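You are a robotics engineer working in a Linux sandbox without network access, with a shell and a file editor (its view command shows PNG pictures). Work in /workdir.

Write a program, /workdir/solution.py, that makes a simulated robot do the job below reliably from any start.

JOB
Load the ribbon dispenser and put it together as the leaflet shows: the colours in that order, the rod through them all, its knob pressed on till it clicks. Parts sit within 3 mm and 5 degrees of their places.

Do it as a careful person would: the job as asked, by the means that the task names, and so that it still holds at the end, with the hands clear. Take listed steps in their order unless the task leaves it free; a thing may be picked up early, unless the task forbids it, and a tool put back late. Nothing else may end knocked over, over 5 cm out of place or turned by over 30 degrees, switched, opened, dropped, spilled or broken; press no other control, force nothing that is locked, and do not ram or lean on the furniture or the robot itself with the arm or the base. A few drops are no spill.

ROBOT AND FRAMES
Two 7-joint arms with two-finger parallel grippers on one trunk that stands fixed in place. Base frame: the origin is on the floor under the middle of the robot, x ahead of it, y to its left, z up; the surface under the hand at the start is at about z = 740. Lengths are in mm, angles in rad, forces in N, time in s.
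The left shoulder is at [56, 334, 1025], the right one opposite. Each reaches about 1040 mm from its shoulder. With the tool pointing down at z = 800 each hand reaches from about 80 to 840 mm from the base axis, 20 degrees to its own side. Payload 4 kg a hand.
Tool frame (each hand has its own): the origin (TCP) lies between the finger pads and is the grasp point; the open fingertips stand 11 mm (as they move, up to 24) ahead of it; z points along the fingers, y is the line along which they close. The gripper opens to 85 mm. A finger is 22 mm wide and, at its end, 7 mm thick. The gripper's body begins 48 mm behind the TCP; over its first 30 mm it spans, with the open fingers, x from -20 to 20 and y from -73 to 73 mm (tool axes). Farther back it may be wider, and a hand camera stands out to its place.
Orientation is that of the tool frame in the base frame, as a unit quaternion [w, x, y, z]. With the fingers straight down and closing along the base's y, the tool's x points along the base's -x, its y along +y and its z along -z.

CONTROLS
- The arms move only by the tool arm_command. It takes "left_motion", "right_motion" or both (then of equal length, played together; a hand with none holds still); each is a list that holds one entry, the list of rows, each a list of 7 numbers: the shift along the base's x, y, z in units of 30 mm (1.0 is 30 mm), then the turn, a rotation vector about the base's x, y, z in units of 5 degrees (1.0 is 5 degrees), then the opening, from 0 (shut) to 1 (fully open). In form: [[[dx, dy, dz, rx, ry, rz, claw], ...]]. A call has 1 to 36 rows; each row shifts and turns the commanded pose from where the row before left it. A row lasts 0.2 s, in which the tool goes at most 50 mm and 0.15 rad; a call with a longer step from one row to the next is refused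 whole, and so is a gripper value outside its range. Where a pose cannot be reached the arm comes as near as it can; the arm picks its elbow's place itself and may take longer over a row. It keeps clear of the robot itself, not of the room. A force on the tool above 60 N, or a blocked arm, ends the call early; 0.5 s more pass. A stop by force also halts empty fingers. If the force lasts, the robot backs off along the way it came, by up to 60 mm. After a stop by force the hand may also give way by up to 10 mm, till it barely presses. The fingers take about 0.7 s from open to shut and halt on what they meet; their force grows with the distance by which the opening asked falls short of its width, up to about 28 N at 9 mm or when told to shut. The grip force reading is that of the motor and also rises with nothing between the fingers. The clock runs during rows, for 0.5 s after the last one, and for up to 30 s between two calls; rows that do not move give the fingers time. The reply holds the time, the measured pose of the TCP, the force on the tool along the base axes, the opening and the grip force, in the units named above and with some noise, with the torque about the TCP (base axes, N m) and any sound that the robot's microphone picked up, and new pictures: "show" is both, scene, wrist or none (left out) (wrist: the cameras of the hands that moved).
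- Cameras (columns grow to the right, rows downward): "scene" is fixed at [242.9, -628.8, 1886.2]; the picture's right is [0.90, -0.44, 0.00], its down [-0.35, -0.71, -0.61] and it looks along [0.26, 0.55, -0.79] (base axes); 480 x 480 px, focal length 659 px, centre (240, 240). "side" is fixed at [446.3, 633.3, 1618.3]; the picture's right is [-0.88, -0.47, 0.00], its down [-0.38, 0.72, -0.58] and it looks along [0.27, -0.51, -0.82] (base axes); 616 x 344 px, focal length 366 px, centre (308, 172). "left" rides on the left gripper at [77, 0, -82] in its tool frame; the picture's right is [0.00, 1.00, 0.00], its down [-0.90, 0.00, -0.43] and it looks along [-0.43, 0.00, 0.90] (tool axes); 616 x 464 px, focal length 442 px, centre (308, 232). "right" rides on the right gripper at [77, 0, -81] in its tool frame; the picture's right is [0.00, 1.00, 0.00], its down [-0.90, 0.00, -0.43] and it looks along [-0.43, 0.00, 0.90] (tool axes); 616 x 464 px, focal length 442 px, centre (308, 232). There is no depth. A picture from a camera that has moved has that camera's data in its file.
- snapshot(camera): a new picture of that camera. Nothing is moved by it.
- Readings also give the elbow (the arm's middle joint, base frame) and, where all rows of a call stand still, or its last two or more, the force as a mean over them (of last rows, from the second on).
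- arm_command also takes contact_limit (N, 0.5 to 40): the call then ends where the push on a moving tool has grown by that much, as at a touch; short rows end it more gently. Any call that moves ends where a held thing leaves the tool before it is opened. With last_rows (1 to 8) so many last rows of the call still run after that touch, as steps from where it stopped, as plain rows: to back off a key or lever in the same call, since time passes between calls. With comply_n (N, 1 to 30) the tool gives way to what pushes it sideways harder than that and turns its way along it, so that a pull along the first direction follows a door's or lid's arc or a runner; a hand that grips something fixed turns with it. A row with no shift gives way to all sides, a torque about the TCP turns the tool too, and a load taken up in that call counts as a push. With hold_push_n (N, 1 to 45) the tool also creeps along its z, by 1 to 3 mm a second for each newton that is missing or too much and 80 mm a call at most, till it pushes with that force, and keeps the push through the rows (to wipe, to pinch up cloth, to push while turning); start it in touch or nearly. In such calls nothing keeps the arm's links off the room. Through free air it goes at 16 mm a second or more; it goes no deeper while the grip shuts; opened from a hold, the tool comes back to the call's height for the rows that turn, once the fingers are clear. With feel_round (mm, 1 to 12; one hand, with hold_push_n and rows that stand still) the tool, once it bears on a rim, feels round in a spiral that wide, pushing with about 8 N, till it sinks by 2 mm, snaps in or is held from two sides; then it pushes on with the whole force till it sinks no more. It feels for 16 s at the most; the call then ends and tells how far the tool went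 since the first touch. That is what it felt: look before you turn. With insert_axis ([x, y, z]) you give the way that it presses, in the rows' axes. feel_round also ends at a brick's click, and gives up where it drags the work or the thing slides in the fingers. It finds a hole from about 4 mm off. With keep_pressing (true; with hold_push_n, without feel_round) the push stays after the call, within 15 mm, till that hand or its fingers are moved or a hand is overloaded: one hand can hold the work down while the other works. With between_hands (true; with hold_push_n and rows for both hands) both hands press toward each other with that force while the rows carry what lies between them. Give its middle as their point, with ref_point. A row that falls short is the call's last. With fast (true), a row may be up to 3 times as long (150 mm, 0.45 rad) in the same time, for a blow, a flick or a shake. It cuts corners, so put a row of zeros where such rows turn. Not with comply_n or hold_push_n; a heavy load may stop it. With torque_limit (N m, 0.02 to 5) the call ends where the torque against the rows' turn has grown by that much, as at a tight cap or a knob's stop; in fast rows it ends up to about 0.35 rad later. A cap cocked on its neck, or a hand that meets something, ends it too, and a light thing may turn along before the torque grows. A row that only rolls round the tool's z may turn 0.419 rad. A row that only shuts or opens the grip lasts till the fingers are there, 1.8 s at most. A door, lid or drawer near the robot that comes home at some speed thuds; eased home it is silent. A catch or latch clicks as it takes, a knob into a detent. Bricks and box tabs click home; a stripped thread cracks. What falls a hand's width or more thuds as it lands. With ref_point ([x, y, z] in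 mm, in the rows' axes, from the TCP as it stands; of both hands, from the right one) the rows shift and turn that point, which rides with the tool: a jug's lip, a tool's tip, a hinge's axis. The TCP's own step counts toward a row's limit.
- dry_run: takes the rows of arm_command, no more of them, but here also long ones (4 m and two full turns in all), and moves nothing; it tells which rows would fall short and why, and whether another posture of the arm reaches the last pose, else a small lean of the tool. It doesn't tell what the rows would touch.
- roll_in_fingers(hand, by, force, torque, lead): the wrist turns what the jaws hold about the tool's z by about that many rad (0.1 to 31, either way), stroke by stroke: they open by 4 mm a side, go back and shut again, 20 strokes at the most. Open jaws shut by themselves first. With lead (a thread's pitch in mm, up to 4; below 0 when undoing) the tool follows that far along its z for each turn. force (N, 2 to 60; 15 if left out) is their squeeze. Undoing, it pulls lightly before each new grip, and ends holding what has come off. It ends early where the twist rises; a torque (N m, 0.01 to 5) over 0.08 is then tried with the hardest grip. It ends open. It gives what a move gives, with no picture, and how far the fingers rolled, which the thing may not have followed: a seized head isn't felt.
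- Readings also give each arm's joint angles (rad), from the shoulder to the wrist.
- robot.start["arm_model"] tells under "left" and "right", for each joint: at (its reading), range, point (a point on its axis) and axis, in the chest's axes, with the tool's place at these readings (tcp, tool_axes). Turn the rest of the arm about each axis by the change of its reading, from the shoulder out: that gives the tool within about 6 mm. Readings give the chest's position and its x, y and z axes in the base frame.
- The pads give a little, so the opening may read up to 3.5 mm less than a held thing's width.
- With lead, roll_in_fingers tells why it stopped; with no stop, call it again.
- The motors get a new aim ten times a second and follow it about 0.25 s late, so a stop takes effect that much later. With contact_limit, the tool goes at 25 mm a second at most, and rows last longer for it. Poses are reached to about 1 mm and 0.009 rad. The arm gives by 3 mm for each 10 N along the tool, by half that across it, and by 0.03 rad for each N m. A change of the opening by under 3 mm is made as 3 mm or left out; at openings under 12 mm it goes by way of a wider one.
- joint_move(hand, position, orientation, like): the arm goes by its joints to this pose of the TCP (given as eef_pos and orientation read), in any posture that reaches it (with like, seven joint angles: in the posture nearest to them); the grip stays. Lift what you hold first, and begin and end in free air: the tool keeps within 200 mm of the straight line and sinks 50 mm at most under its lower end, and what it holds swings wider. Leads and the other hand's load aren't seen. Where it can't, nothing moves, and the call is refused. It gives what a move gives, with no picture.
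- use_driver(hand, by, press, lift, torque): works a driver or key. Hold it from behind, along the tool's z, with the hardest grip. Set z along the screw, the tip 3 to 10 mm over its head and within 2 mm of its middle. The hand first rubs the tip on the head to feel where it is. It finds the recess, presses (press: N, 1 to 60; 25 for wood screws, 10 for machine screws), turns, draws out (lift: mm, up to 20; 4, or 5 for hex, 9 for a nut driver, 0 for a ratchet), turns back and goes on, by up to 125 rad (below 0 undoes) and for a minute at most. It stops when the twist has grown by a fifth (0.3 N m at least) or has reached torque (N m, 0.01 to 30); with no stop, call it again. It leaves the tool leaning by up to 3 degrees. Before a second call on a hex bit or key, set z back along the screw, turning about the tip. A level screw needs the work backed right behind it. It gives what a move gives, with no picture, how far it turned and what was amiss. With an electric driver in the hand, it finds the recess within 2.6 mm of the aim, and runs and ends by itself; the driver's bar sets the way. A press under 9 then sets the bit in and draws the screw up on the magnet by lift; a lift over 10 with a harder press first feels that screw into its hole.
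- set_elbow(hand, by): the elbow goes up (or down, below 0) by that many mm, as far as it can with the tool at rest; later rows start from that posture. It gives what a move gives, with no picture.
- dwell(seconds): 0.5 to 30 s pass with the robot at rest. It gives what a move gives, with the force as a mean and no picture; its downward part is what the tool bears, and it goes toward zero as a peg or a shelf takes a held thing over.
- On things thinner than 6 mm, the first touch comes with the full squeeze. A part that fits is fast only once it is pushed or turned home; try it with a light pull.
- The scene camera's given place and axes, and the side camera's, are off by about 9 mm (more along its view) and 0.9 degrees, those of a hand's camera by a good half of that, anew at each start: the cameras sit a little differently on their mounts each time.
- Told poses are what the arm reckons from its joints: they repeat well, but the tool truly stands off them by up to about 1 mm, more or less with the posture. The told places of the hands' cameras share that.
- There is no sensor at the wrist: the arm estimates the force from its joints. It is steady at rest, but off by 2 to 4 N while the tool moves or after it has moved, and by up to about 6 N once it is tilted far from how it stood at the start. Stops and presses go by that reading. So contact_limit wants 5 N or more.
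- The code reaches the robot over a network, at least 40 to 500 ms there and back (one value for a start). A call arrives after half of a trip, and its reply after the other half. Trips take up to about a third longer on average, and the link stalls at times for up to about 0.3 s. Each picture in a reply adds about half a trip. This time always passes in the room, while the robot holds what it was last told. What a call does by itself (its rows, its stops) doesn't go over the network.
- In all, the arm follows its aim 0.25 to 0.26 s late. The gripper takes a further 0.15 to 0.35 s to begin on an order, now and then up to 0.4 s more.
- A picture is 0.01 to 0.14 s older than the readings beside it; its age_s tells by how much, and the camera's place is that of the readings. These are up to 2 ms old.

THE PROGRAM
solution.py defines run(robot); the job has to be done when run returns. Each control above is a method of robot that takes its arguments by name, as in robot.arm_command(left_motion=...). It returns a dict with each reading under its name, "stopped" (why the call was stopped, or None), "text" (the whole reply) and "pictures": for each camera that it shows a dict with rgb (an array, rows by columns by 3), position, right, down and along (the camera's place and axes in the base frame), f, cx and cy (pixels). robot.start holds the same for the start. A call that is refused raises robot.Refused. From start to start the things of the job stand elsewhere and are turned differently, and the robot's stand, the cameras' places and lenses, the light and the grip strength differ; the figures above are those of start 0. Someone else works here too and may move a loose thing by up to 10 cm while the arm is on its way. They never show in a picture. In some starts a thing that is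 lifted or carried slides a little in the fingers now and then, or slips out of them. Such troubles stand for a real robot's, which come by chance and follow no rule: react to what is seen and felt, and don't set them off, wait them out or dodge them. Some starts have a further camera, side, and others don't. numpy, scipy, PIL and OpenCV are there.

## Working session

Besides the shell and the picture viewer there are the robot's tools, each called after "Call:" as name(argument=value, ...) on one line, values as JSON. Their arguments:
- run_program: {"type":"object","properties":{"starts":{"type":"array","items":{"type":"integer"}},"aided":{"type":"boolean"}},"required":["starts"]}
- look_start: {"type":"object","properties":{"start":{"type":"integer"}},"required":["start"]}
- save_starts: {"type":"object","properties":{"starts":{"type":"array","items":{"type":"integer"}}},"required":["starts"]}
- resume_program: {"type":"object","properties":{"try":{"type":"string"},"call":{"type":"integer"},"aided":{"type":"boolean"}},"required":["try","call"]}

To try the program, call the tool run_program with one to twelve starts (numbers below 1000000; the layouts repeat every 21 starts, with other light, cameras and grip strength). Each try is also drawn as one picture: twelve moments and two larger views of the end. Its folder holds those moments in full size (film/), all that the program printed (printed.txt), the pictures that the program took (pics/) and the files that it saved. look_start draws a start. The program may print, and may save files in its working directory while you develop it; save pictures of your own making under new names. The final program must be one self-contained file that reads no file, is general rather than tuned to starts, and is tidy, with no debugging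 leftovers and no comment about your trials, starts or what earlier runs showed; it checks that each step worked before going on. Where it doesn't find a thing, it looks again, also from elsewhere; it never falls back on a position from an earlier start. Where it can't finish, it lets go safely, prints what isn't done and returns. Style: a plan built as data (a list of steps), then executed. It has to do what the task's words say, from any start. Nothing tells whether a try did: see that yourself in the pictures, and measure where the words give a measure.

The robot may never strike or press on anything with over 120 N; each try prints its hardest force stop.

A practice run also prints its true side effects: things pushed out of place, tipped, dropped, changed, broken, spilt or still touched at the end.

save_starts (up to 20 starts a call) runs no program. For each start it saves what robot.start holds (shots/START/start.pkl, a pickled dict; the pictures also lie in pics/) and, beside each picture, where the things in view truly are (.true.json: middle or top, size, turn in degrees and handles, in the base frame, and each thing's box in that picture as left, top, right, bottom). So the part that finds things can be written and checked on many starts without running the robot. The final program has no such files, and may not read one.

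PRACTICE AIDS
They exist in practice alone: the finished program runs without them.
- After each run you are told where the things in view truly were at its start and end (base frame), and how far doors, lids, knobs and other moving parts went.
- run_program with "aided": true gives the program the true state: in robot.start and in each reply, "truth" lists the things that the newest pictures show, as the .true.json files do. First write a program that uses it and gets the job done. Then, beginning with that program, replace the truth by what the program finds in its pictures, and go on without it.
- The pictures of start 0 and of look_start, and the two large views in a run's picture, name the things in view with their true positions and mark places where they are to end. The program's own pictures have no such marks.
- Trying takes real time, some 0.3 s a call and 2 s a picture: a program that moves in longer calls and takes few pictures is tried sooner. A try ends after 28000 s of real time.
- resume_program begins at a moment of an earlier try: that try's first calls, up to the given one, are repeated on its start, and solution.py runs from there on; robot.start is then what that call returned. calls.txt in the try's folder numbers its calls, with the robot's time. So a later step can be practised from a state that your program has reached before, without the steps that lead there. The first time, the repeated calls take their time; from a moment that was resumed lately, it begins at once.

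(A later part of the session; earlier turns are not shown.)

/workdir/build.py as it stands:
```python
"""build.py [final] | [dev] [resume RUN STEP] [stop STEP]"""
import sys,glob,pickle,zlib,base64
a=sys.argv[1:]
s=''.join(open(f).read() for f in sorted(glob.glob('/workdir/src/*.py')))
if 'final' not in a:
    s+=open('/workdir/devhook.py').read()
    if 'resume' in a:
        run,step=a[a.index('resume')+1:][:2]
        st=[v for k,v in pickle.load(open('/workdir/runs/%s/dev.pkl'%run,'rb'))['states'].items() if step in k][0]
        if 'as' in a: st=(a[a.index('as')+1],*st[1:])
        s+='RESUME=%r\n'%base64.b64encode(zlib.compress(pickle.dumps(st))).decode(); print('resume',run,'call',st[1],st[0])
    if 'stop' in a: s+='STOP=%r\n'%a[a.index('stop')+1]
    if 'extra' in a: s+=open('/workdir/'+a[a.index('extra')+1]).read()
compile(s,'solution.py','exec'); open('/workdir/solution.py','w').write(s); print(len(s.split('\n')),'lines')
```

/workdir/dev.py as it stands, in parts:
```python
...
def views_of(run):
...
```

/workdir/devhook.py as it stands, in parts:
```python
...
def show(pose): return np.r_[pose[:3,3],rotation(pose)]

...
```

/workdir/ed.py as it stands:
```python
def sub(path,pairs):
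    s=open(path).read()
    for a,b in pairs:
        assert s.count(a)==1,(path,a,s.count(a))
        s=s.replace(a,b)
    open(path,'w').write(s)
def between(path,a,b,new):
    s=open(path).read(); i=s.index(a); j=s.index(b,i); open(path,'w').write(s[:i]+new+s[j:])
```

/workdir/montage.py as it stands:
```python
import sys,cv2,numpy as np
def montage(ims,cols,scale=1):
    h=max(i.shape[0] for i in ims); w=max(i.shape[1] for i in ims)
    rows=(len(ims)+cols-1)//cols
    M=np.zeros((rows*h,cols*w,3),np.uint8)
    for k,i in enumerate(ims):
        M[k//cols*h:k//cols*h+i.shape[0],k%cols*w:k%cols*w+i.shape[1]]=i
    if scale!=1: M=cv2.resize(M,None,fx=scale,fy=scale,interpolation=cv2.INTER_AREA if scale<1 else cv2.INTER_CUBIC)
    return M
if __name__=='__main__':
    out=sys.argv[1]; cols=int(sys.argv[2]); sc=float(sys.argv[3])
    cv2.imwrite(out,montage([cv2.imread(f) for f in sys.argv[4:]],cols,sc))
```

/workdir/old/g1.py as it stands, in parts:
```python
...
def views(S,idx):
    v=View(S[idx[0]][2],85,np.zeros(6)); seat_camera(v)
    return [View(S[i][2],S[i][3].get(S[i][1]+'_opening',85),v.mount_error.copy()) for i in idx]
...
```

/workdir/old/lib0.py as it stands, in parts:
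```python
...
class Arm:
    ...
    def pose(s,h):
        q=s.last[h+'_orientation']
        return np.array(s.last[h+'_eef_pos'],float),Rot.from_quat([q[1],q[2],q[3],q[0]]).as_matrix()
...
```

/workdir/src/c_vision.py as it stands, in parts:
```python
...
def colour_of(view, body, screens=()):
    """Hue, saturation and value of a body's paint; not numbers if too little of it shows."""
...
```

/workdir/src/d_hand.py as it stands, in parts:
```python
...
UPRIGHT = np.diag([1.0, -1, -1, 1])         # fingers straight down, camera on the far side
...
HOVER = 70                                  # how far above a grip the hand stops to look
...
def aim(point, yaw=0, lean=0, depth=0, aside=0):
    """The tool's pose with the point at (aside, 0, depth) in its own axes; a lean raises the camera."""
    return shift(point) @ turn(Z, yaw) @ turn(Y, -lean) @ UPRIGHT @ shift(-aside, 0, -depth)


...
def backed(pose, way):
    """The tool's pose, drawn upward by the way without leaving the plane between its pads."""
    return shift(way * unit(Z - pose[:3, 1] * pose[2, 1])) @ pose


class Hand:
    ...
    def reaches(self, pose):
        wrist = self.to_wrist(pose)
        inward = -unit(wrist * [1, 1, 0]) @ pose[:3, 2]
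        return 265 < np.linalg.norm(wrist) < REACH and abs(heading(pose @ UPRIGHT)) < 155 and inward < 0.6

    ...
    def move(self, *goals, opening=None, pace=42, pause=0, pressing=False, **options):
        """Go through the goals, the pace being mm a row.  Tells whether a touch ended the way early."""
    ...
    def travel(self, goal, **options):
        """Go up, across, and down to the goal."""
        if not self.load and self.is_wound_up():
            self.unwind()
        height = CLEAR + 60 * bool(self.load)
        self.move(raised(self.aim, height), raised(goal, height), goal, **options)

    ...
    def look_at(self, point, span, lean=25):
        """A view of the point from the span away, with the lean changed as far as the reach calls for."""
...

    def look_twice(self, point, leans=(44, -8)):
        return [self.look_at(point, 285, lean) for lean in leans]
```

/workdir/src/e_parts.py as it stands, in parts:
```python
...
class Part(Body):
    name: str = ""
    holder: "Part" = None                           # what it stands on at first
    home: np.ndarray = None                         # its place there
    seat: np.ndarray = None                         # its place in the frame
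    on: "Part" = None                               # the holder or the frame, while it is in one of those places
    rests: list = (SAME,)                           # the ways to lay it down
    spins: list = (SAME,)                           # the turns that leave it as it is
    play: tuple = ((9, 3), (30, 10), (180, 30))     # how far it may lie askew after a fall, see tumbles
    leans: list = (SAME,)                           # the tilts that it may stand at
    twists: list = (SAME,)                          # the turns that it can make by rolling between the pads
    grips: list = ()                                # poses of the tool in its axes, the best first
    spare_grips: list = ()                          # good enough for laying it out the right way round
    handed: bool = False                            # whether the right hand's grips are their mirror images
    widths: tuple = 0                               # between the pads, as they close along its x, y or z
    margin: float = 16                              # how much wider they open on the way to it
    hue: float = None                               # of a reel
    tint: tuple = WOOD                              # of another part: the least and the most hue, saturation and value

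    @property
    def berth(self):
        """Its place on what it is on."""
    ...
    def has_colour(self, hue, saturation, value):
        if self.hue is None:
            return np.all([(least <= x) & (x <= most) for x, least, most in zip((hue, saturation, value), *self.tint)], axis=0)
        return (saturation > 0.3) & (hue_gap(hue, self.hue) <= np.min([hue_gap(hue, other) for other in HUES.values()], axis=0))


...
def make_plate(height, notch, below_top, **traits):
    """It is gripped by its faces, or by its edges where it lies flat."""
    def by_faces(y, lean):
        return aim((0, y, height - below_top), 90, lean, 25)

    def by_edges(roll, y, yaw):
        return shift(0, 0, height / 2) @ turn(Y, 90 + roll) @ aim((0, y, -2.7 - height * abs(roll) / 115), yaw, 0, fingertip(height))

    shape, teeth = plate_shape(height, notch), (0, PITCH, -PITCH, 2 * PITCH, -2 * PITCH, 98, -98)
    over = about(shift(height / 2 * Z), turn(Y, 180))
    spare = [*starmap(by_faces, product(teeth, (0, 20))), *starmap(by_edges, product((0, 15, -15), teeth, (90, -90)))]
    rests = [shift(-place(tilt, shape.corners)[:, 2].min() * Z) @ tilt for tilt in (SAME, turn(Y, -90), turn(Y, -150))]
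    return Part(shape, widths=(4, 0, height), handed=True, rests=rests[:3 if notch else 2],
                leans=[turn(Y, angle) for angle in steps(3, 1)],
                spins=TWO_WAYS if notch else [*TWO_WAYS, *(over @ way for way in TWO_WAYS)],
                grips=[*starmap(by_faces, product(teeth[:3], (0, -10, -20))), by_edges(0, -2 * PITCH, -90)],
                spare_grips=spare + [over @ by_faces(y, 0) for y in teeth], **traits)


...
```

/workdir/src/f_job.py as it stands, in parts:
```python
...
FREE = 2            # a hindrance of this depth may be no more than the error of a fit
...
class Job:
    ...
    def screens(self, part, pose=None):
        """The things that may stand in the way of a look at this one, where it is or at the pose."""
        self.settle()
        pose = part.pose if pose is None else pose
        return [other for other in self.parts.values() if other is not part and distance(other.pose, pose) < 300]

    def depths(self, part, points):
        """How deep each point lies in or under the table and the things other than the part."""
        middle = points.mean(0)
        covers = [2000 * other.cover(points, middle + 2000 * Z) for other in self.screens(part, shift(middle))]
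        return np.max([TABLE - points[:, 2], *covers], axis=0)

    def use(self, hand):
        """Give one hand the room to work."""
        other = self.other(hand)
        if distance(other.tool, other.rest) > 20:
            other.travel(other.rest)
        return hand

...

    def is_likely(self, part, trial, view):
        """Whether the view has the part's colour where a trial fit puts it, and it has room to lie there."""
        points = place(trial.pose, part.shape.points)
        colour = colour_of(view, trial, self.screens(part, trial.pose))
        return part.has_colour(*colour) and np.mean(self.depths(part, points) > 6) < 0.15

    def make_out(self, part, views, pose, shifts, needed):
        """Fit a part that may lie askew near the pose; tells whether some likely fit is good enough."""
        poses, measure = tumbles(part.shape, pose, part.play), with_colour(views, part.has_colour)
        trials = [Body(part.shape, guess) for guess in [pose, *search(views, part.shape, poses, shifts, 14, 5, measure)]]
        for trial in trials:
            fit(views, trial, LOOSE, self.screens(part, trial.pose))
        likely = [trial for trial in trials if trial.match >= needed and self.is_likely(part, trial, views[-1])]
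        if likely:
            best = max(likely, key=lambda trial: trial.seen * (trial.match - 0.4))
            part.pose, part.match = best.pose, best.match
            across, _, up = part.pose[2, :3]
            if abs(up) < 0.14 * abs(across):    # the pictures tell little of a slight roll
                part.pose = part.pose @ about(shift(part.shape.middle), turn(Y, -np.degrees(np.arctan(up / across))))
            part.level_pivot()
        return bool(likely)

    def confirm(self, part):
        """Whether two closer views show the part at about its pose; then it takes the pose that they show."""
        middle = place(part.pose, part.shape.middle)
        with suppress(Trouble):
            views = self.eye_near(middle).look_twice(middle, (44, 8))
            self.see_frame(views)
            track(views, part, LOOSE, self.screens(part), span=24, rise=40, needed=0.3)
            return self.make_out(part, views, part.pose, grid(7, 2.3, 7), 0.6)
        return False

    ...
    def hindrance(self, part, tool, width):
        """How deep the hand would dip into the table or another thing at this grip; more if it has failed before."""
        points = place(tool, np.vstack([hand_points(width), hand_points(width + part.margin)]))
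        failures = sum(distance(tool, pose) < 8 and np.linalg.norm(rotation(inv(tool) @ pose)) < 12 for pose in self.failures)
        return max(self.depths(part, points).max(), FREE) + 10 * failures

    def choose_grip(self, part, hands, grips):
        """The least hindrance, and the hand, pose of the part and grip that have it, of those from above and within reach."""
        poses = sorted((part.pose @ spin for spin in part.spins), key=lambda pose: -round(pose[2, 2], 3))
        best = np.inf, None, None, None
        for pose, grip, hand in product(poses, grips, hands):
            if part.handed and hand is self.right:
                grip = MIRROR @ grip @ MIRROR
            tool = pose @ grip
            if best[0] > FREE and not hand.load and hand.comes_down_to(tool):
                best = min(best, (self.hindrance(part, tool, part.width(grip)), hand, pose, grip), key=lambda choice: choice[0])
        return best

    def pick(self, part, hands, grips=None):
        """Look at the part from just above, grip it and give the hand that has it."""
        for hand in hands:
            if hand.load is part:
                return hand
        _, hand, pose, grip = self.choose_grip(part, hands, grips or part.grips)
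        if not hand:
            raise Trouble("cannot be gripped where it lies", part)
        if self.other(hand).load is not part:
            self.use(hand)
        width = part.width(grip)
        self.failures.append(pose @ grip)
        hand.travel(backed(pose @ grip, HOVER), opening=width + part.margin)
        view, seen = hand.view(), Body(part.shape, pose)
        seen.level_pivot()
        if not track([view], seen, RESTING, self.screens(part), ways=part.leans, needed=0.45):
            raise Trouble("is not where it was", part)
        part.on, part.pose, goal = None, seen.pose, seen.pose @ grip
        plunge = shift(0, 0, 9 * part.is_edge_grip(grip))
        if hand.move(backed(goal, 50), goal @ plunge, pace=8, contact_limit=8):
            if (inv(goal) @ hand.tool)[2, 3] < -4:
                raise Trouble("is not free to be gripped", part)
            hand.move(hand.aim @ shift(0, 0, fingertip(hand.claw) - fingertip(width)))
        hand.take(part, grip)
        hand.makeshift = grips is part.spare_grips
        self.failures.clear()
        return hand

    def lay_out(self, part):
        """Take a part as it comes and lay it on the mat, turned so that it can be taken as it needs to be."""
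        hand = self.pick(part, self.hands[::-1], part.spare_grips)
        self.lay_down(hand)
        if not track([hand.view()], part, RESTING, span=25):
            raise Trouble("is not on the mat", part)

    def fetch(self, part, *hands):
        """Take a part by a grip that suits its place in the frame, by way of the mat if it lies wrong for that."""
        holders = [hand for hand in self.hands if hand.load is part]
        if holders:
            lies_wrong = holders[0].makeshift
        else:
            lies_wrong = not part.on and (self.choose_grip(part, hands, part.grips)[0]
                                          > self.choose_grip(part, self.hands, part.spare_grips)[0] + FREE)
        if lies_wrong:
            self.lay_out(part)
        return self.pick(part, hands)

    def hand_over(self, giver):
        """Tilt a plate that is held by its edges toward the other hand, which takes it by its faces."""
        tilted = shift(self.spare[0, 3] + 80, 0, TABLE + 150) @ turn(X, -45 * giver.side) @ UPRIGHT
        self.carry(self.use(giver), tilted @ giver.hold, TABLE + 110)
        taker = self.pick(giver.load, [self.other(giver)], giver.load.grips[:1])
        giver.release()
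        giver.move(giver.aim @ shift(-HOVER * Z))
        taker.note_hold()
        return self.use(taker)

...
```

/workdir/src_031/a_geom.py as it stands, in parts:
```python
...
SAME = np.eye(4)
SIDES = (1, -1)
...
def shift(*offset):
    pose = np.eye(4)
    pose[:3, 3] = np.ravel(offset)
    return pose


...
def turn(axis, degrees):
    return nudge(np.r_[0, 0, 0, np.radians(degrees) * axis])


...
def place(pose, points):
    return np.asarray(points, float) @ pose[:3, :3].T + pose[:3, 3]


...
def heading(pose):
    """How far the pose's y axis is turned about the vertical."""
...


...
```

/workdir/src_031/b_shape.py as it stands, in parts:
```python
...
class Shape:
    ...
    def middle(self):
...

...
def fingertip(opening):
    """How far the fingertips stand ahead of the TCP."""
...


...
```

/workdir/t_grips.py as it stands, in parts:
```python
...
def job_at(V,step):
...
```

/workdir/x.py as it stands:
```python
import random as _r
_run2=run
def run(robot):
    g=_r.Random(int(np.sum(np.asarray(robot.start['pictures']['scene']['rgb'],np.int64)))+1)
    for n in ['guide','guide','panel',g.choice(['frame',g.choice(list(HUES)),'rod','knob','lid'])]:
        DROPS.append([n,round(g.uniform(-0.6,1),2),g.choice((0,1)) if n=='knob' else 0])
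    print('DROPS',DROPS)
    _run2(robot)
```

View /workdir/v/m.png

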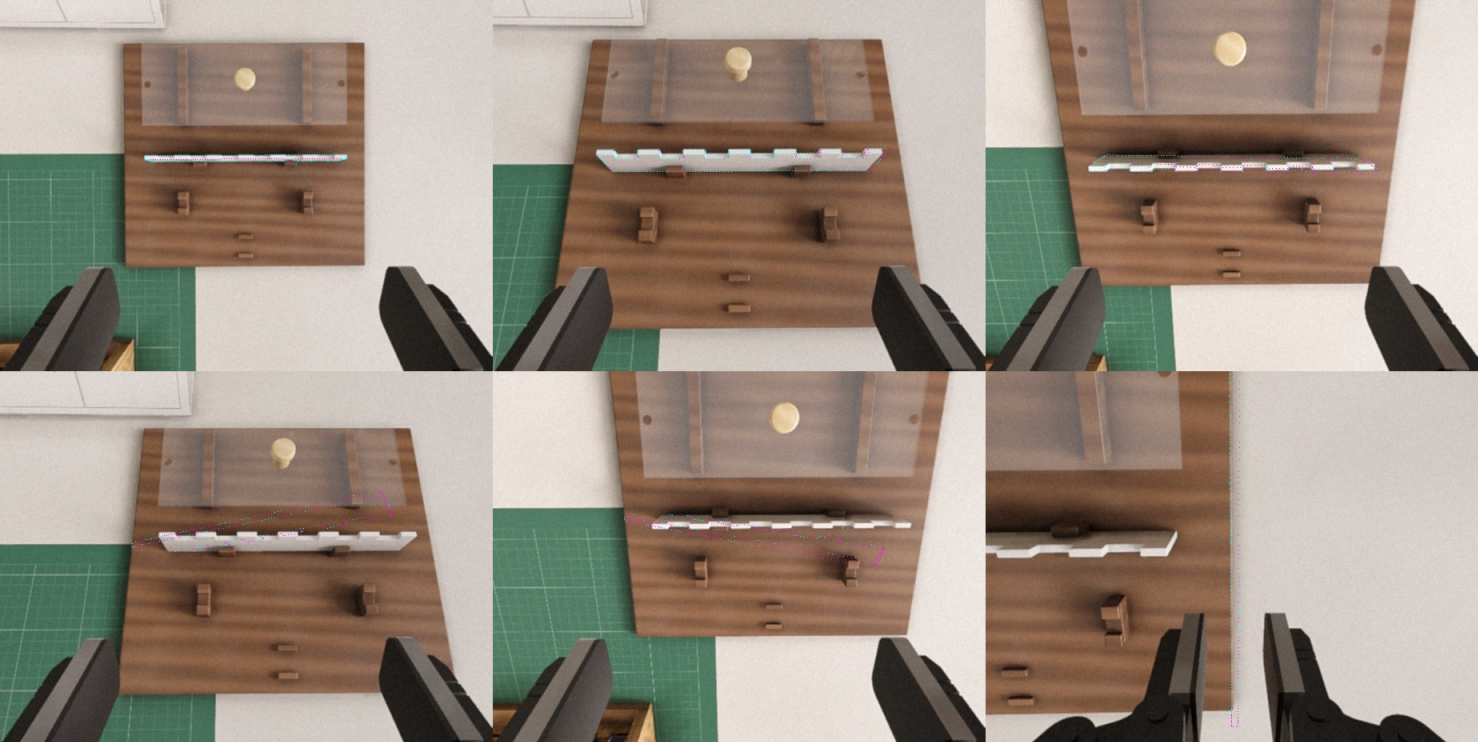

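```bash
cd /workdir && python - <<'E'
from t_grips import *
V=views_of('033_start11'); job=job_at(V,'#209'); p=job.parts['guide']; p.pose=job.board.pose@p.home
for n in (44,45,46,54,55): print(n,colour_of(V[n],p,job.screens(p)),np.mean(job.depths(p,place(p.pose,p.shape.points))>6))
E
./C 033_start12 269 370 200 | grep -E 'out|==|!!|FORCED|n1[0-2] d.*cl'; R=runs/033_start12; python montage.py v/m.png 3 0.8 $R/f061.jpg $R/f062.jpg $R/f063.jpg $R/f064.jpg $R/f070.jpg $R/f089.jpg
```

```text
44 [9.58 0.03 0.92] 0.04048582995951417
45 [19.56  0.04  0.81] 0.04048582995951417
46 [29.61  0.29  0.41] 0.04048582995951417
54 [17.45  0.05  0.81] 0.04048582995951417
55 [28.41  0.31  0.42] 0.04048582995951417
 c269 t730 l n10 d[-2.7 1.6 -70.3] r[0.4 -2. 0.] @ [710.1, 330.1, 824.1] F [-0.7, 0.6, 1.1] o 19.6 {'cl': 8} 
FORCED DROP panel 0.85
!! TROUBLE the panel was dropped on purpose at 0.85
== recover slot in the back panel#271
 out p61 panel OK m1.00 n313 mid [595. 72. 741.] z-row [1. -0.01 -0.] yaw 175
 out p63 panel OK m0.83 n605 mid [595. 73. 742.] z-row [-1. 0. -0.] yaw 175
== slot in the back panel (call 279, t766)
 c282 t787 l n11 d[0.1 -0.4 -81.2] r[0.3 3. 0.] @ [603.8, 139.5, 754.6] F [-1.1, 1.4, 1.8] o 81.2 {'cl': 8} ["STOP 11 : the force on the tool changed by as much as was asked; the commanded pose now li
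!! TROUBLE the panel is not between the fingers
== recover slot in the back panel#285
 out p65 panel OK m0.83 n328 mid [570. 85. 781.] z-row [-0.85 -0.31 0.41] yaw -3
 out p67 panel FAIL m0.43 n517 mid [568. 83. 781.] z-row [-0.86 -0.28 0.42] yaw -4
 out p67 panel OK m1.00 n299 mid [577. 71. 742.] z-row [1. -0.04 -0.] yaw -179
 out p69 panel OK m0.94 n487 mid [577. 72. 741.] z-row [1. -0. 0.] yaw -180
== slot in the back panel (call 297, t848)
 c300 t868 l n11 d[-0.1 -0. -81.3] r[0. 3. 0.1] @ [578.1, 139.7, 754.2] F [-1.1, 1.0, 2.2] o 81.6 {'cl': 8} ["STOP 11 : the force on the tool changed by as much as was asked; the commanded pose now li
!! TROUBLE the panel is not between the fingers
== recover slot in the back panel#303
 out p71 panel OK m0.86 n320 mid [558. 82. 777.] z-row [-0.87 -0.31 0.38] yaw -2
 out p73 panel FAIL m0.39 n460 mid [557. 81. 776.] z-row [-0.87 -0.29 0.41] yaw -3
 out p73 panel OK m0.84 n330 mid [558. 82. 776.] z-row [0.86 0.31 0.42] yaw 178
 out p75 panel FAIL m0.39 n466 mid [557. 81. 775.] z-row [0.87 0.29 0.41] yaw 177
 out p75 panel OK m0.77 n281 mid [558. 65. 775.] z-row [-0.95 -0.32 0.] yaw -174
 out p77 panel OK m0.71 n391 mid [565. 50. 745.] z-row [1. 0. -0.] yaw -178
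 out p77 panel OK m0.55 n292 mid [529. -9. 807.] z-row [0.02 -0.37 -0.93] yaw -176
 out p79 panel FAIL m0.57 n378 mid [526. -14. 770.] z-row [0.04 -0.33 -0.94] yaw 180
 out p80 panel OK m0.98 n185 mid [564. 72. 744.] z-row [1. 0.07 0.] yaw -180
 out p82 panel OK m0.74 n391 mid [564. 79. 744.] z-row [1. 0. -0.] yaw -178
 out p82 panel OK m0.98 n185 mid [564. 72. 744.] z-row [-1. -0.07 0.] yaw 0
 out p84 panel FAIL m0.95 n416 mid [565. 71. 741.] z-row [-1. -0. 0.01] yaw 2
 out p84 panel OK m0.81 n313 mid [441. 2. 773.] z-row [-0.01 0.17 -0.99] yaw -176
 out p86 panel FAIL m0.73 n331 mid [449. -1. 755.] z-row [0.02 0.16 -0.99] yaw -180
 out p86 panel OK m0.93 n289 mid [565. 70. 742.] z-row [1. -0.05 -0.] yaw -177
 out p88 panel OK m0.90 n569 mid [565. 71. 741.] z-row [1. -0. 0.] yaw -178
== slot in the back panel (call 343, t1065)
 c346 t1085 l n11 d[-0.1 9. -80.9] r[-0.1 3. 0.] @ [567.6, 148.1, 752.8] F [-0.4, 0.8, 1.2] o 81.6 {'cl': 8} ["STOP 11 : the force on the tool changed by as much as was asked; the commanded pose now l
!! TROUBLE the panel is not between the fingers
== recover slot in the back panel#349
 out p90 panel OK m0.83 n333 mid [545. 78. 774.] z-row [-0.87 -0.33 0.38] yaw 3
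 out p92 panel OK m0.75 n540 mid [552. 69. 747.] z-row [-1. -0.03 -0.] yaw 7
 out p92 panel OK m0.99 n299 mid [553. 65. 741.] z-row [1. -0.04 -0.] yaw -173
 out p94 panel OK m0.96 n469 mid [552. 66. 741.] z-row [1. -0. 0.] yaw -173
== slot in the back panel (call 361, t1139)
 c365 t1161 r n11 d[0.4 1.4 -80.1] r[0. 0. -0.4] @ [541.5, 164.3, 756.4] F [1.2, -0.2, 1.5] o 72.0 {'cl': 8} ["STOP 11 : the force on the tool changed by as much as was asked; the commanded pose now l
```

View /workdir/v/m.png

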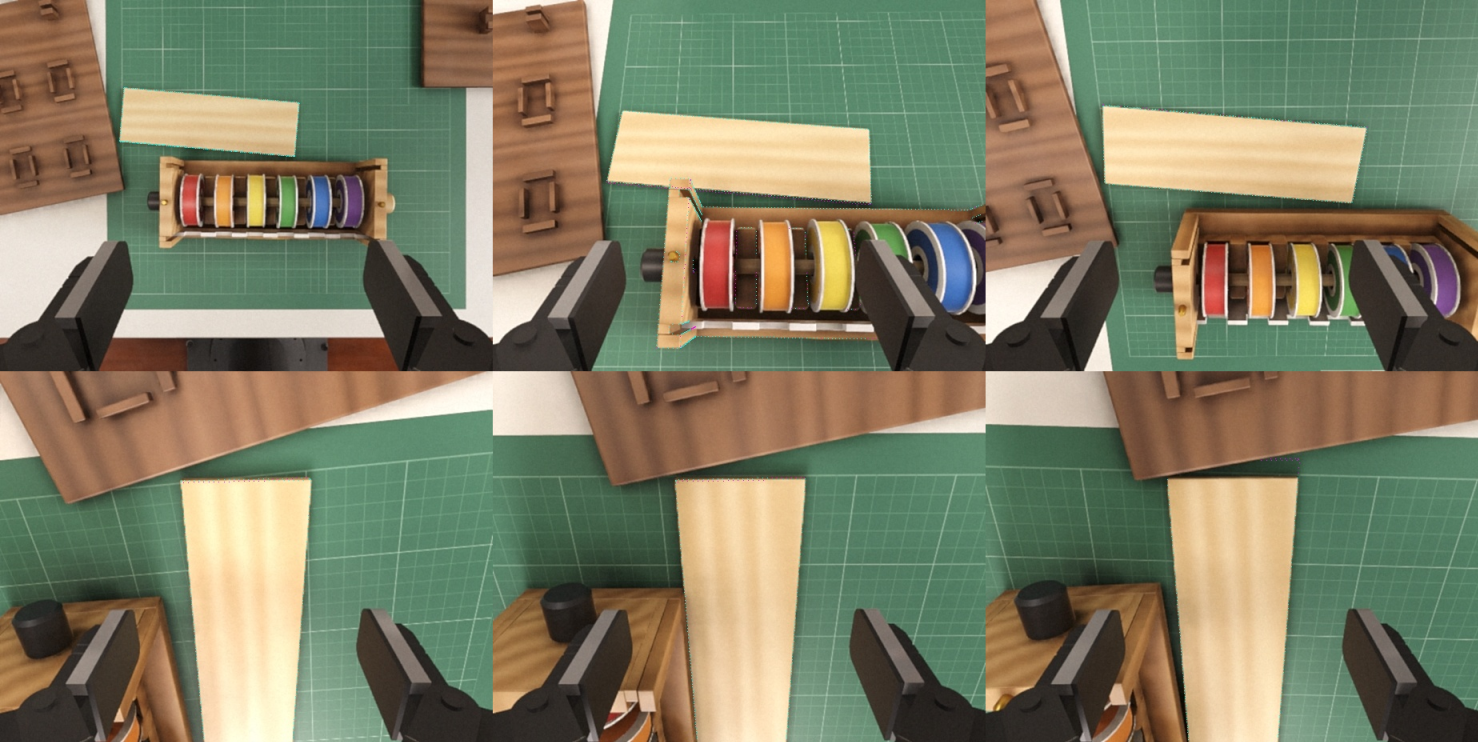

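```bash
cd /workdir && python - <<'E'
from ed import *
sub('src/d_hand.py',[
('''    def look_twice(self, point, leans=(44, -8)):
        return [self.look_at(point, 285, lean) for lean in leans]
''','''    def look_twice(self, point, leans=(44, -8), aside=0):
        return [self.look_at(point + side * aside * Y, 285, lean) for lean, side in zip(leans, SIDES)]
''')])
sub('src/e_parts.py',[
('''    leans: list = (SAME,)                           # the tilts that it may stand at
''','''    leans: list = (SAME,)                           # the tilts that it may have in its holder
'''),
('''    handed: bool = False ''','''    presses: list = ()                              # poses of the shut fingers for drawing it over the table
    handed: bool = False '''),
('''    def by_edges(roll, y, yaw):
        return shift(0, 0, height / 2) @ turn(Y, 90 + roll) @ aim((0, y, -2.7 - height * abs(roll) / 115), yaw, 0, fingertip(height))

''','''    def by_edges(roll, y, yaw):
        return lying @ turn(Y, roll) @ aim((0, y, -2.7 - height * abs(roll) / 115), yaw, 0, fingertip(height))

    lying = shift(0, 0, height / 2) @ turn(Y, 90)
'''),
('''                spare_grips=spare''','''                presses=[lying @ aim((0, y, 2), yaw, 0, fingertip(0)) for y, yaw in product(teeth[:5], (0, 180))],
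                spare_grips=spare''')])
between('src/f_job.py','    def is_likely(','    def make_out(','''    def is_likely(self, part, trial, views):
        """Whether a trial fit puts the part where its colour shows, it has room, and something bears it on both sides."""
        points = place(trial.pose, part.shape.points)
        borne = part.shape.points[self.depths(part, points - 10 * Z) > 0, 1] - part.shape.middle[1]
        return (any(part.has_colour(*colour_of(view, trial, self.screens(part, trial.pose))) for view in views)
                and np.mean(self.depths(part, points) > 6) < 0.15 and any(borne < 15) and any(borne > -15))

''')
sub('src/f_job.py',[
('self.is_likely(part, trial, views[-1])','self.is_likely(part, trial, views)'),
('look_twice(middle, (44, 8))','look_twice(middle, (44, 8), 45)'),
('ways=part.leans, needed=0.45)','ways=part.leans if part.on else [SAME], needed=0.45)'),
])
between('src/f_job.py','    def fetch(self, part, *hands):','    def hand_over(','''    def way_out(self, part, hand, press):
        """The shortest clear way over the table to where the pressed part can be gripped; None if there is none."""
        def is_clear(pose):
            points = place(pose, 0.85 * part.shape.points + 0.15 * part.shape.middle + [0, 0, 0])
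            return (hand.reaches(pose @ press) and self.hindrance(part, pose @ press, 0) <= FREE
                    and self.depths(part, points + Z).max() <= FREE)

        start, ways = part.pose, [turn(Z, heading(part.pose) + angle)[:3, 1] for angle in range(0, 360, 15)]
        for length in range(20, 240, 20):
            ways = [way for way in ways if is_clear(shift(length * way) @ start)]
            for way in ways:
                if self.choose_grip(replace(part, pose=shift(length * way) @ start), self.hands, part.grips)[0] <= FREE:
                    return shift((length + 10) * way)
        return None

    def drag_clear(self, part):
        """Press on a plate that lies hemmed in, and draw it into the open."""
        _, hand, pose, press = self.choose_grip(part, self.hands, part.presses)
        if hand:
            part.pose = pose
            way = self.way_out(part, hand, press)
            if way is not None:
                self.use(hand).travel(backed(pose @ press, 25), opening=0)
                hand.move(shift(-6 * Z) @ pose @ press, pace=4, contact_limit=7)
                hand.move(way @ hand.aim, pace=6, hold_push_n=8)
                hand.move(shift(HOVER * Z) @ hand.aim)
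                part.pose = way @ pose

    def fetch(self, part, *hands):
        """Take a part by a grip that suits its place in the frame, by way of the mat if it lies wrong for that."""
        def hindrances():
            return self.choose_grip(part, hands, part.grips)[0], self.choose_grip(part, self.hands, part.spare_grips)[0]

        holders = [hand for hand in self.hands if hand.load is part]
        lies_wrong = any(hand.makeshift for hand in holders)
        if not (holders or part.on):
            if min(hindrances()) > FREE:
                self.drag_clear(part)
            lies_wrong = np.subtract(*hindrances()) > FREE
        if lies_wrong:
            self.lay_out(part)
        return self.pick(part, hands)

''')
E
grep -n "other is not part" src/f_job.py
```

```text
34:        return [other for other in self.parts.values() if other is not part and distance(other.pose, pose) < 300]
```

```bash
cd /workdir && python - <<'E'
from ed import *
between('src/f_job.py','    def way_out(','    def hand_over(','''    def way_out(self, part, hand, start, press):
        """The shortest clear way over the table to where the pressed part can be gripped; None if there is none."""
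        def is_clear(pose):
            core = place(pose, 0.85 * part.shape.points + 0.15 * part.shape.middle) + Z
            return hand.reaches(pose @ press) and max(self.hindrance(part, pose @ press, 0), *self.depths(part, core)) <= FREE

        ways = [turn(Z, heading(start) + angle)[:3, 1] for angle in range(0, 360, 15)]
        for length in range(20, 240, 20):
            ways = [way for way in ways if is_clear(shift(length * way) @ start)]
            for way in ways:
                if self.choose_grip(part, self.hands, part.grips, shift(length * way))[0] <= FREE:
                    return shift((length + 8) * way)
        return None

    def drag_clear(self, part):
        """Press on a plate that lies hemmed in and draw it into the open; tells whether there was a way to."""
        _, hand, pose, press = self.choose_grip(part, self.hands, part.presses)
        way = hand and self.way_out(part, hand, pose, press)
        if way is None:
            return False
        self.use(hand).travel(backed(pose @ press, 25), opening=0)
        hand.move(shift(-6 * Z) @ pose @ press, pace=4, contact_limit=7)
        hand.move(way @ hand.aim, pace=6, hold_push_n=8)
        hand.move(shift(HOVER * Z) @ hand.aim)
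        part.pose = way @ part.pose
        return True

    def fetch(self, part, *hands):
        """Take a part by a grip that suits its place in the frame, by way of the mat if it lies wrong for that."""
        holders = [hand for hand in self.hands if hand.load is part]
        lies_wrong = any(hand.makeshift for hand in holders)
        if not (holders or part.on):
            proper, spare = self.choose_grip(part, hands, part.grips)[0], self.choose_grip(part, self.hands, part.spare_grips)[0]
            dragged = min(proper, spare) > FREE and self.drag_clear(part)
            lies_wrong = not dragged and proper > spare + FREE
        if lies_wrong:
            self.lay_out(part)
        return self.pick(part, hands)

''')
sub('src/f_job.py',[
('def choose_grip(self, part, hands, grips):','def choose_grip(self, part, hands, grips, moved=SAME):'),
('poses = sorted((part.pose @ spin for','poses = sorted((moved @ part.pose @ spin for')])
E
cat > t8.py <<'E'
from t_grips import *
def go(run,state,name,pic):
    V=views_of(run); job=job_at(V,state); p=job.parts[name]; p.on=None; p.pose=V[pic].drawn[name]; t=time.time()
    h,hand,pose,press=job.choose_grip(p,job.hands,p.presses); way=hand and job.way_out(p,hand,pose,press)
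    print(run,name,place(p.pose,p.shape.middle).round(),'proper %.1f spare %.1f'%(job.choose_grip(p,job.hands,p.grips)[0],job.choose_grip(p,job.hands,p.spare_grips)[0]),'press',h,hand and hand.name,hand and show(pose@press@UPRIGHT).round(),'way',None if way is None else way[:3,3].round(),'%.0fs'%(time.time()-t))
go('033_start0','#199','guide',44); go('033_start7','#184','guide',40); go('033_start12','#271','panel',63); go('033_start12','#303','panel',88);go('033_start8','#196','guide',44);go('033_start3','#231','guide',50)
E
python t8.py
```

```text
033_start0 guide [ 563. -176.  743.] proper 6.0 spare 5.9 press 2 right [ 562. -176.  770.   -0.    0.   -3.] way [  -5. -108.    0.] 1s
033_start7 guide [564. -79. 742.] proper 7.4 spare 7.4 press 2 left [566. -45. 769.   0.  -0.  -1.] way [  3. 148.   0.] 1s
033_start12 panel [595.  73. 742.] proper 2.0 spare 2.0 press 2 left [595.  73. 769.  -0.   0.  -5.] way [ 2. 28.  0.] 0s
033_start12 panel [565.  71. 741.] proper 31.4 spare 7.9 press 2 left [565.  71. 768.   0.   0.   2.] way [28.  1.  0.] 2s
033_start8 guide [ 569. -167.  753.] proper 2.0 spare 2.0 press 2 left [ 571. -166.  780.   -2.    0.   -8.] way [ 4. 28.  0.] 0s
033_start3 guide [ 736. -164.  759.] proper 22.2 spare 2.8 press 2 left [ 721. -164.  781.    0.  -31.    0.] way [23. 85.  0.] 1s
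```

```bash
cd /workdir && python build.py resume 033_start0 '#199' stop 'slot in the guide'
```

```text
resume 033_start0 call 199 slot in the guide#199
1693 lines
```

Call:
resume_program(try="033_start0", call=199)

```text
start 0: the program ran to its end; ended at 583 s after 43 calls; force stops 0; side effects: none; picture: runs/034_start0/film.png
truly, at the start (base frame, mm): dispenser frame middle [683.0, 108.0, 782.0], turned -94.0 degrees; ribbon reel middle [710.0, 387.0, 777.0], turned 169.0 degrees; ribbon reel middle [607.0, 341.0, 777.0], turned 169.0 degrees; ribbon reel middle [697.0, 323.0, 777.0], turned 169.0 degrees; ribbon reel middle [632.0, 469.0, 777.0], turned 169.0 degrees; ribbon reel middle [722.0, 451.0, 777.0], turned 169.0 degrees; ribbon reel middle [619.0, 405.0, 777.0], turned 169.0 degrees; back panel middle [791.0, 371.0, 781.0], turned -101.0 degrees; notched guide middle [705.0, -192.0, 766.0], turned -93.0 degrees; reel rod middle [656.0, -189.0, 764.0], turned -3.0 degrees; dispenser lid middle [788.0, -196.0, 773.0], turned -93.0 degrees; end knob middle [605.0, -186.0, 759.0], turned 177.0 degrees; reel rack middle [693.0, 390.0, 752.0], turned -101.0 degrees
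truly, at the end (base frame, mm): dispenser frame middle [499.0, -1.0, 782.0], turned -91.0 degrees; ribbon reel middle [499.0, 84.0, 781.0], turned -1.0 degrees; ribbon reel middle [499.0, 51.0, 781.0], turned 0.0 degrees; ribbon reel middle [499.0, 16.0, 781.0], turned 179.0 degrees; ribbon reel middle [499.0, -17.0, 781.0], turned 179.0 degrees; ribbon reel middle [499.0, -52.0, 781.0], turned 179.0 degrees; ribbon reel middle [499.0, -86.0, 781.0], turned 179.0 degrees; back panel middle [790.0, 371.0, 781.0], turned -101.0 degrees; notched guide middle [461.0, 0.0, 770.0], turned 89.0 degrees; reel rod middle [498.0, -4.0, 780.0], turned -1.0 degrees; dispenser lid middle [788.0, -196.0, 773.0], turned -93.0 degrees; end knob middle [499.0, 124.0, 780.0], turned -1.0 degrees; rod board middle [710.0, -192.0, 752.0], turned -93.0 degrees
slot in the guide: resumed
The dispenser is loaded and put together.
calls 242 pics 9 clock 583 real 210
```

```bash
cd /workdir && ./C 034_start0 202 242 170 | grep -v ' n1 d\[0. 0. 0.\]' | head -40; python build.py resume 033_start7 '#184' stop 'slot in the guide'
```

```text
 c202 t453 r n19 d[-66.1 0.3 171.5] r[-15.6 -16. 92.7] @ [573.3, -142.0, 1053.8] F [-0.1, 0.3, 0.3] o 85.2 
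 out p1 guide OK m0.99 n367 mid [562. -175. 742.] z-row [1. -0.01 -0.] yaw 177
 c204 t486 r n7 d[-122.1 11.9 -160.4] r[-0. -19. -0.] @ [451.7, -129.3, 893.6] F [0.0, 1.2, -0.4] o 85.2 
 c206 t487 r n2 d[0. 0. 76.6] @ [451.2, -129.8, 969.5] F [1.8, 0.8, 0.0] o 85.2 
 c207 t493 r n0 d[0. 0. 0.] @ [430.1, -349.9, 1020.3] F [-0.8, -1.2, 1.1] o 85.2 
 c208 t495 r n7 d[131.3 130.2 -90.4] r[0. -8. 0.] @ [561.7, -220.1, 929.1] F [-0.4, -0.2, -1.3] o 85.2 
 fit p3 frame OK m0.84 n446 [502.43 -1.37 740.21 -0. 0.02 -0.7]
 fit p3 guide OK m0.87 n666 [544.02 -174.32 742.56 125.38 -2.96 126.27]
 out p3 guide OK m0.88 n666 mid [563. -175. 743.] z-row [1. 0. 0.] yaw 177
== slot in the guide (call 209, t495)
 c210 t511 r n5 d[0.2 44.6 -135.1] r[0.1 8. -2.8] @ [562.1, -175.2, 794.2] F [-1.7, -1.5, 0.3] o 0.0 
 c211 t513 r n8 d[-0. -0. -31.] @ [562.4, -175.1, 767.4] F [-0.5, -1.3, 0.2] o 0.0 {'cl': 7} ["STOP 8 : the force on the tool changed by as much as was asked; the command
 c212 t518 r n19 d[-5.2 -107.9 0.] @ [558.0, -281.3, 767.5] F [0.5, 2.4, 6.1] o 0.0 {'hold_push_n': 8} 
 c213 t519 r n2 d[0. 0. 70.] @ [556.0, -284.1, 832.8] F [-0.8, 0.1, -1.8] o 0.0 
 c214 t522 r n15 d[-3.5 -67.3 -1.5] r[0.2 0. -89.9] @ [552.2, -351.3, 831.5] F [-0.5, -0.1, -0.7] o 51.5 
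 fit p4 guide OK m0.92 n284 [538.83 -281.88 742.2 125.58 -3.5 125.57]
 c216 t527 r n11 d[-0.1 0.2 -79.4] r[-0. 0. -0.5] @ [552.4, -351.3, 760.4] F [-1.0, -1.1, 1.5] o 51.5 {'cl': 8} ["STOP 11 : the force on the tool changed by as much as wa
 c217 t528 r n1 d[-0. -0. 2.5] @ [551.7, -350.8, 762.5] F [-0.1, -1.2, -0.3] o 51.5 
 c219 t532 r n8 d[-0.6 0.6 107.6] r[0.2 -0. 0.] @ [551.0, -350.4, 870.5] F [0.1, 0.0, -0.5] o 36.0 
 c220 t538 r n29 d[148.3 351. 19.3] r[27.4 -29.4 93.] @ [699.7, -0.1, 889.1] F [0.3, -1.4, 0.7] o 36.0 
 c221 t542 l n11 d[202.3 -265.6 -75.3] r[-44.7 -0.1 -0.7] @ [632.3, 85.5, 944.6] F [-0.5, 1.6, 1.4] o 19.5 
 fit p5 guide OK m0.87 n327 [630.03 1.24 861.91 -34.91 -35.1 -85.5]
 c223 t546 l n10 d[-1.9 -50.6 -50.] r[-0. 0. 0.3] @ [630.0, 34.6, 894.6] F [0.4, 2.6, 0.6] o 19.5 {'cl': 8} 
 c226 t549 r n2 d[0. -49.5 49.5] @ [699.5, -50.2, 939.0] F [1.0, -2.3, -1.0] o 52.1 
 c227 t552 r n12 d[-270. -300.3 80.5] r[-45. 0. -0.] @ [429.8, -350.3, 1019.9] F [0.1, -1.3, 0.1] o 52.1 
 c228 t553 l n1 d[-0.2 -0. -0.1] r[-0.1 0.1 -0.1] @ [630.2, 35.3, 894.6] F [0.0, 2.6, 0.6] o 4.0 
 c229 t559 l n28 d[-164.8 -35.3 -15.1] r[28.6 28.4 89.9] @ [464.8, 0.1, 878.3] F [-0.4, -0.5, 0.9] o 4.0 
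 c230 t563 r n8 d[-66.8 199. -43.3] r[-0. -40. 0.] @ [363.0, -151.1, 976.2] F [0.0, -0.3, 0.3] o 84.9 
 c233 t568 r n0 d[0. 0. 0.] @ [429.9, -350.2, 1020.0] F [-1.1, 0.1, 0.1] o 84.9 
 c234 t570 r n8 d[84. 199. -21.3] r[0. 8. 0.] @ [514.3, -150.1, 998.4] F [-0.7, -1.7, 0.5] o 84.9 
 fit p7 frame OK m0.91 n472 [502.05 -1.26 740.03 0. 0.01 -0.71]
 fit p7 guide OK m0.96 n363 [466.32 -0.64 832.53 0.09 -0.05 -1.02]
 c236 t572 l n1 d[-2.3 0.6 -0.1] r[0.1 -0. 0.2] @ [463.2, 0.5, 878.3] F [-0.6, -0.8, 0.7] o 4.0 
 c237 t574 l n6 d[-0. 0. -22.] @ [463.1, 0.8, 856.3] F [-1.7, -0.5, 0.1] o 4.0 {'cl': 7} 
 fit p8 frame OK m0.90 n486 [500.71 -0.9 739.51 -0.01 -0.01 -0.74]
 fit p8 guide OK m0.98 n178 [464.65 0.06 810.76 0.08 -0.13 -0.86]
 c239 t578 l n10 d[-0.9 0.4 -36.7] r[-0.1 -0. -0.] @ [461.4, -0.2, 819.7] F [-0.5, -0.5, 0.4] o 4.0 {'cl': 7} 
 c240 t580 l n5 d[0. 0. 0.] @ [461.4, -0.3, 819.7] F [-1.2, -0.7, 0.4] o 12.1 
 c241 t583 l n5 d[0. 0. 70.] @ [461.5, 0.3, 888.9] F [0.9, -0.6, -0.1] o 12.1 
 fit p9 frame OK m0.87 n415 [498.88 -0.93 739.8 -0.01 -0. -0.77]
resume 033_start7 call 184 slot in the guide#184
1693 lines
```

Call:
resume_program(try="033_start7", call=184)

```text
start 7: the program ran to its end; ended at 544 s after 45 calls; force stops 0; side effects: none; picture: runs/035_start7/film.png
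truly, at the start (base frame, mm): dispenser frame middle [686.0, 93.0, 782.0], turned -93.0 degrees; ribbon reel middle [694.0, 460.0, 777.0], turned -163.0 degrees; ribbon reel middle [626.0, 371.0, 777.0], turned -163.0 degrees; ribbon reel middle [713.0, 398.0, 777.0], turned -163.0 degrees; ribbon reel middle [587.0, 495.0, 777.0], turned -163.0 degrees; ribbon reel middle [675.0, 522.0, 777.0], turned -163.0 degrees; ribbon reel middle [606.0, 433.0, 777.0], turned -163.0 degrees; back panel middle [773.0, 485.0, 781.0], turned -73.0 degrees; notched guide middle [707.0, -191.0, 766.0], turned -91.0 degrees; reel rod middle [658.0, -190.0, 764.0], turned -1.0 degrees; dispenser lid middle [790.0, -193.0, 773.0], turned -91.0 degrees; end knob middle [607.0, -188.0, 759.0], turned 179.0 degrees; reel rack middle [678.0, 455.0, 752.0], turned -73.0 degrees; rod board middle [712.0, -191.0, 752.0], turned -91.0 degrees
truly, at the end (base frame, mm): dispenser frame middle [500.0, -5.0, 782.0], turned -90.0 degrees; ribbon reel middle [500.0, 80.0, 781.0], turned -180.0 degrees; ribbon reel middle [499.0, 45.0, 781.0], turned 0.0 degrees; ribbon reel middle [500.0, 11.0, 781.0], turned -180.0 degrees; ribbon reel middle [501.0, -23.0, 781.0], turned 180.0 degrees; ribbon reel middle [499.0, -56.0, 781.0], turned -180.0 degrees; ribbon reel middle [500.0, -90.0, 781.0], turned 0.0 degrees; back panel middle [773.0, 485.0, 781.0], turned -73.0 degrees; notched guide middle [463.0, -4.0, 770.0], turned -90.0 degrees; reel rod middle [500.0, -9.0, 780.0], turned 0.0 degrees; dispenser lid middle [790.0, -193.0, 773.0], turned -92.0 degrees; end knob middle [500.0, 120.0, 780.0], turned -180.0 degrees; rod board middle [712.0, -191.0, 752.0], turned -92.0 degrees
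slot in the guide: resumed
The dispenser is loaded and put together.
calls 229 pics 9 clock 544 real 203
```

```bash
cd /workdir && python build.py extra x.py
```

```text
1699 lines
```

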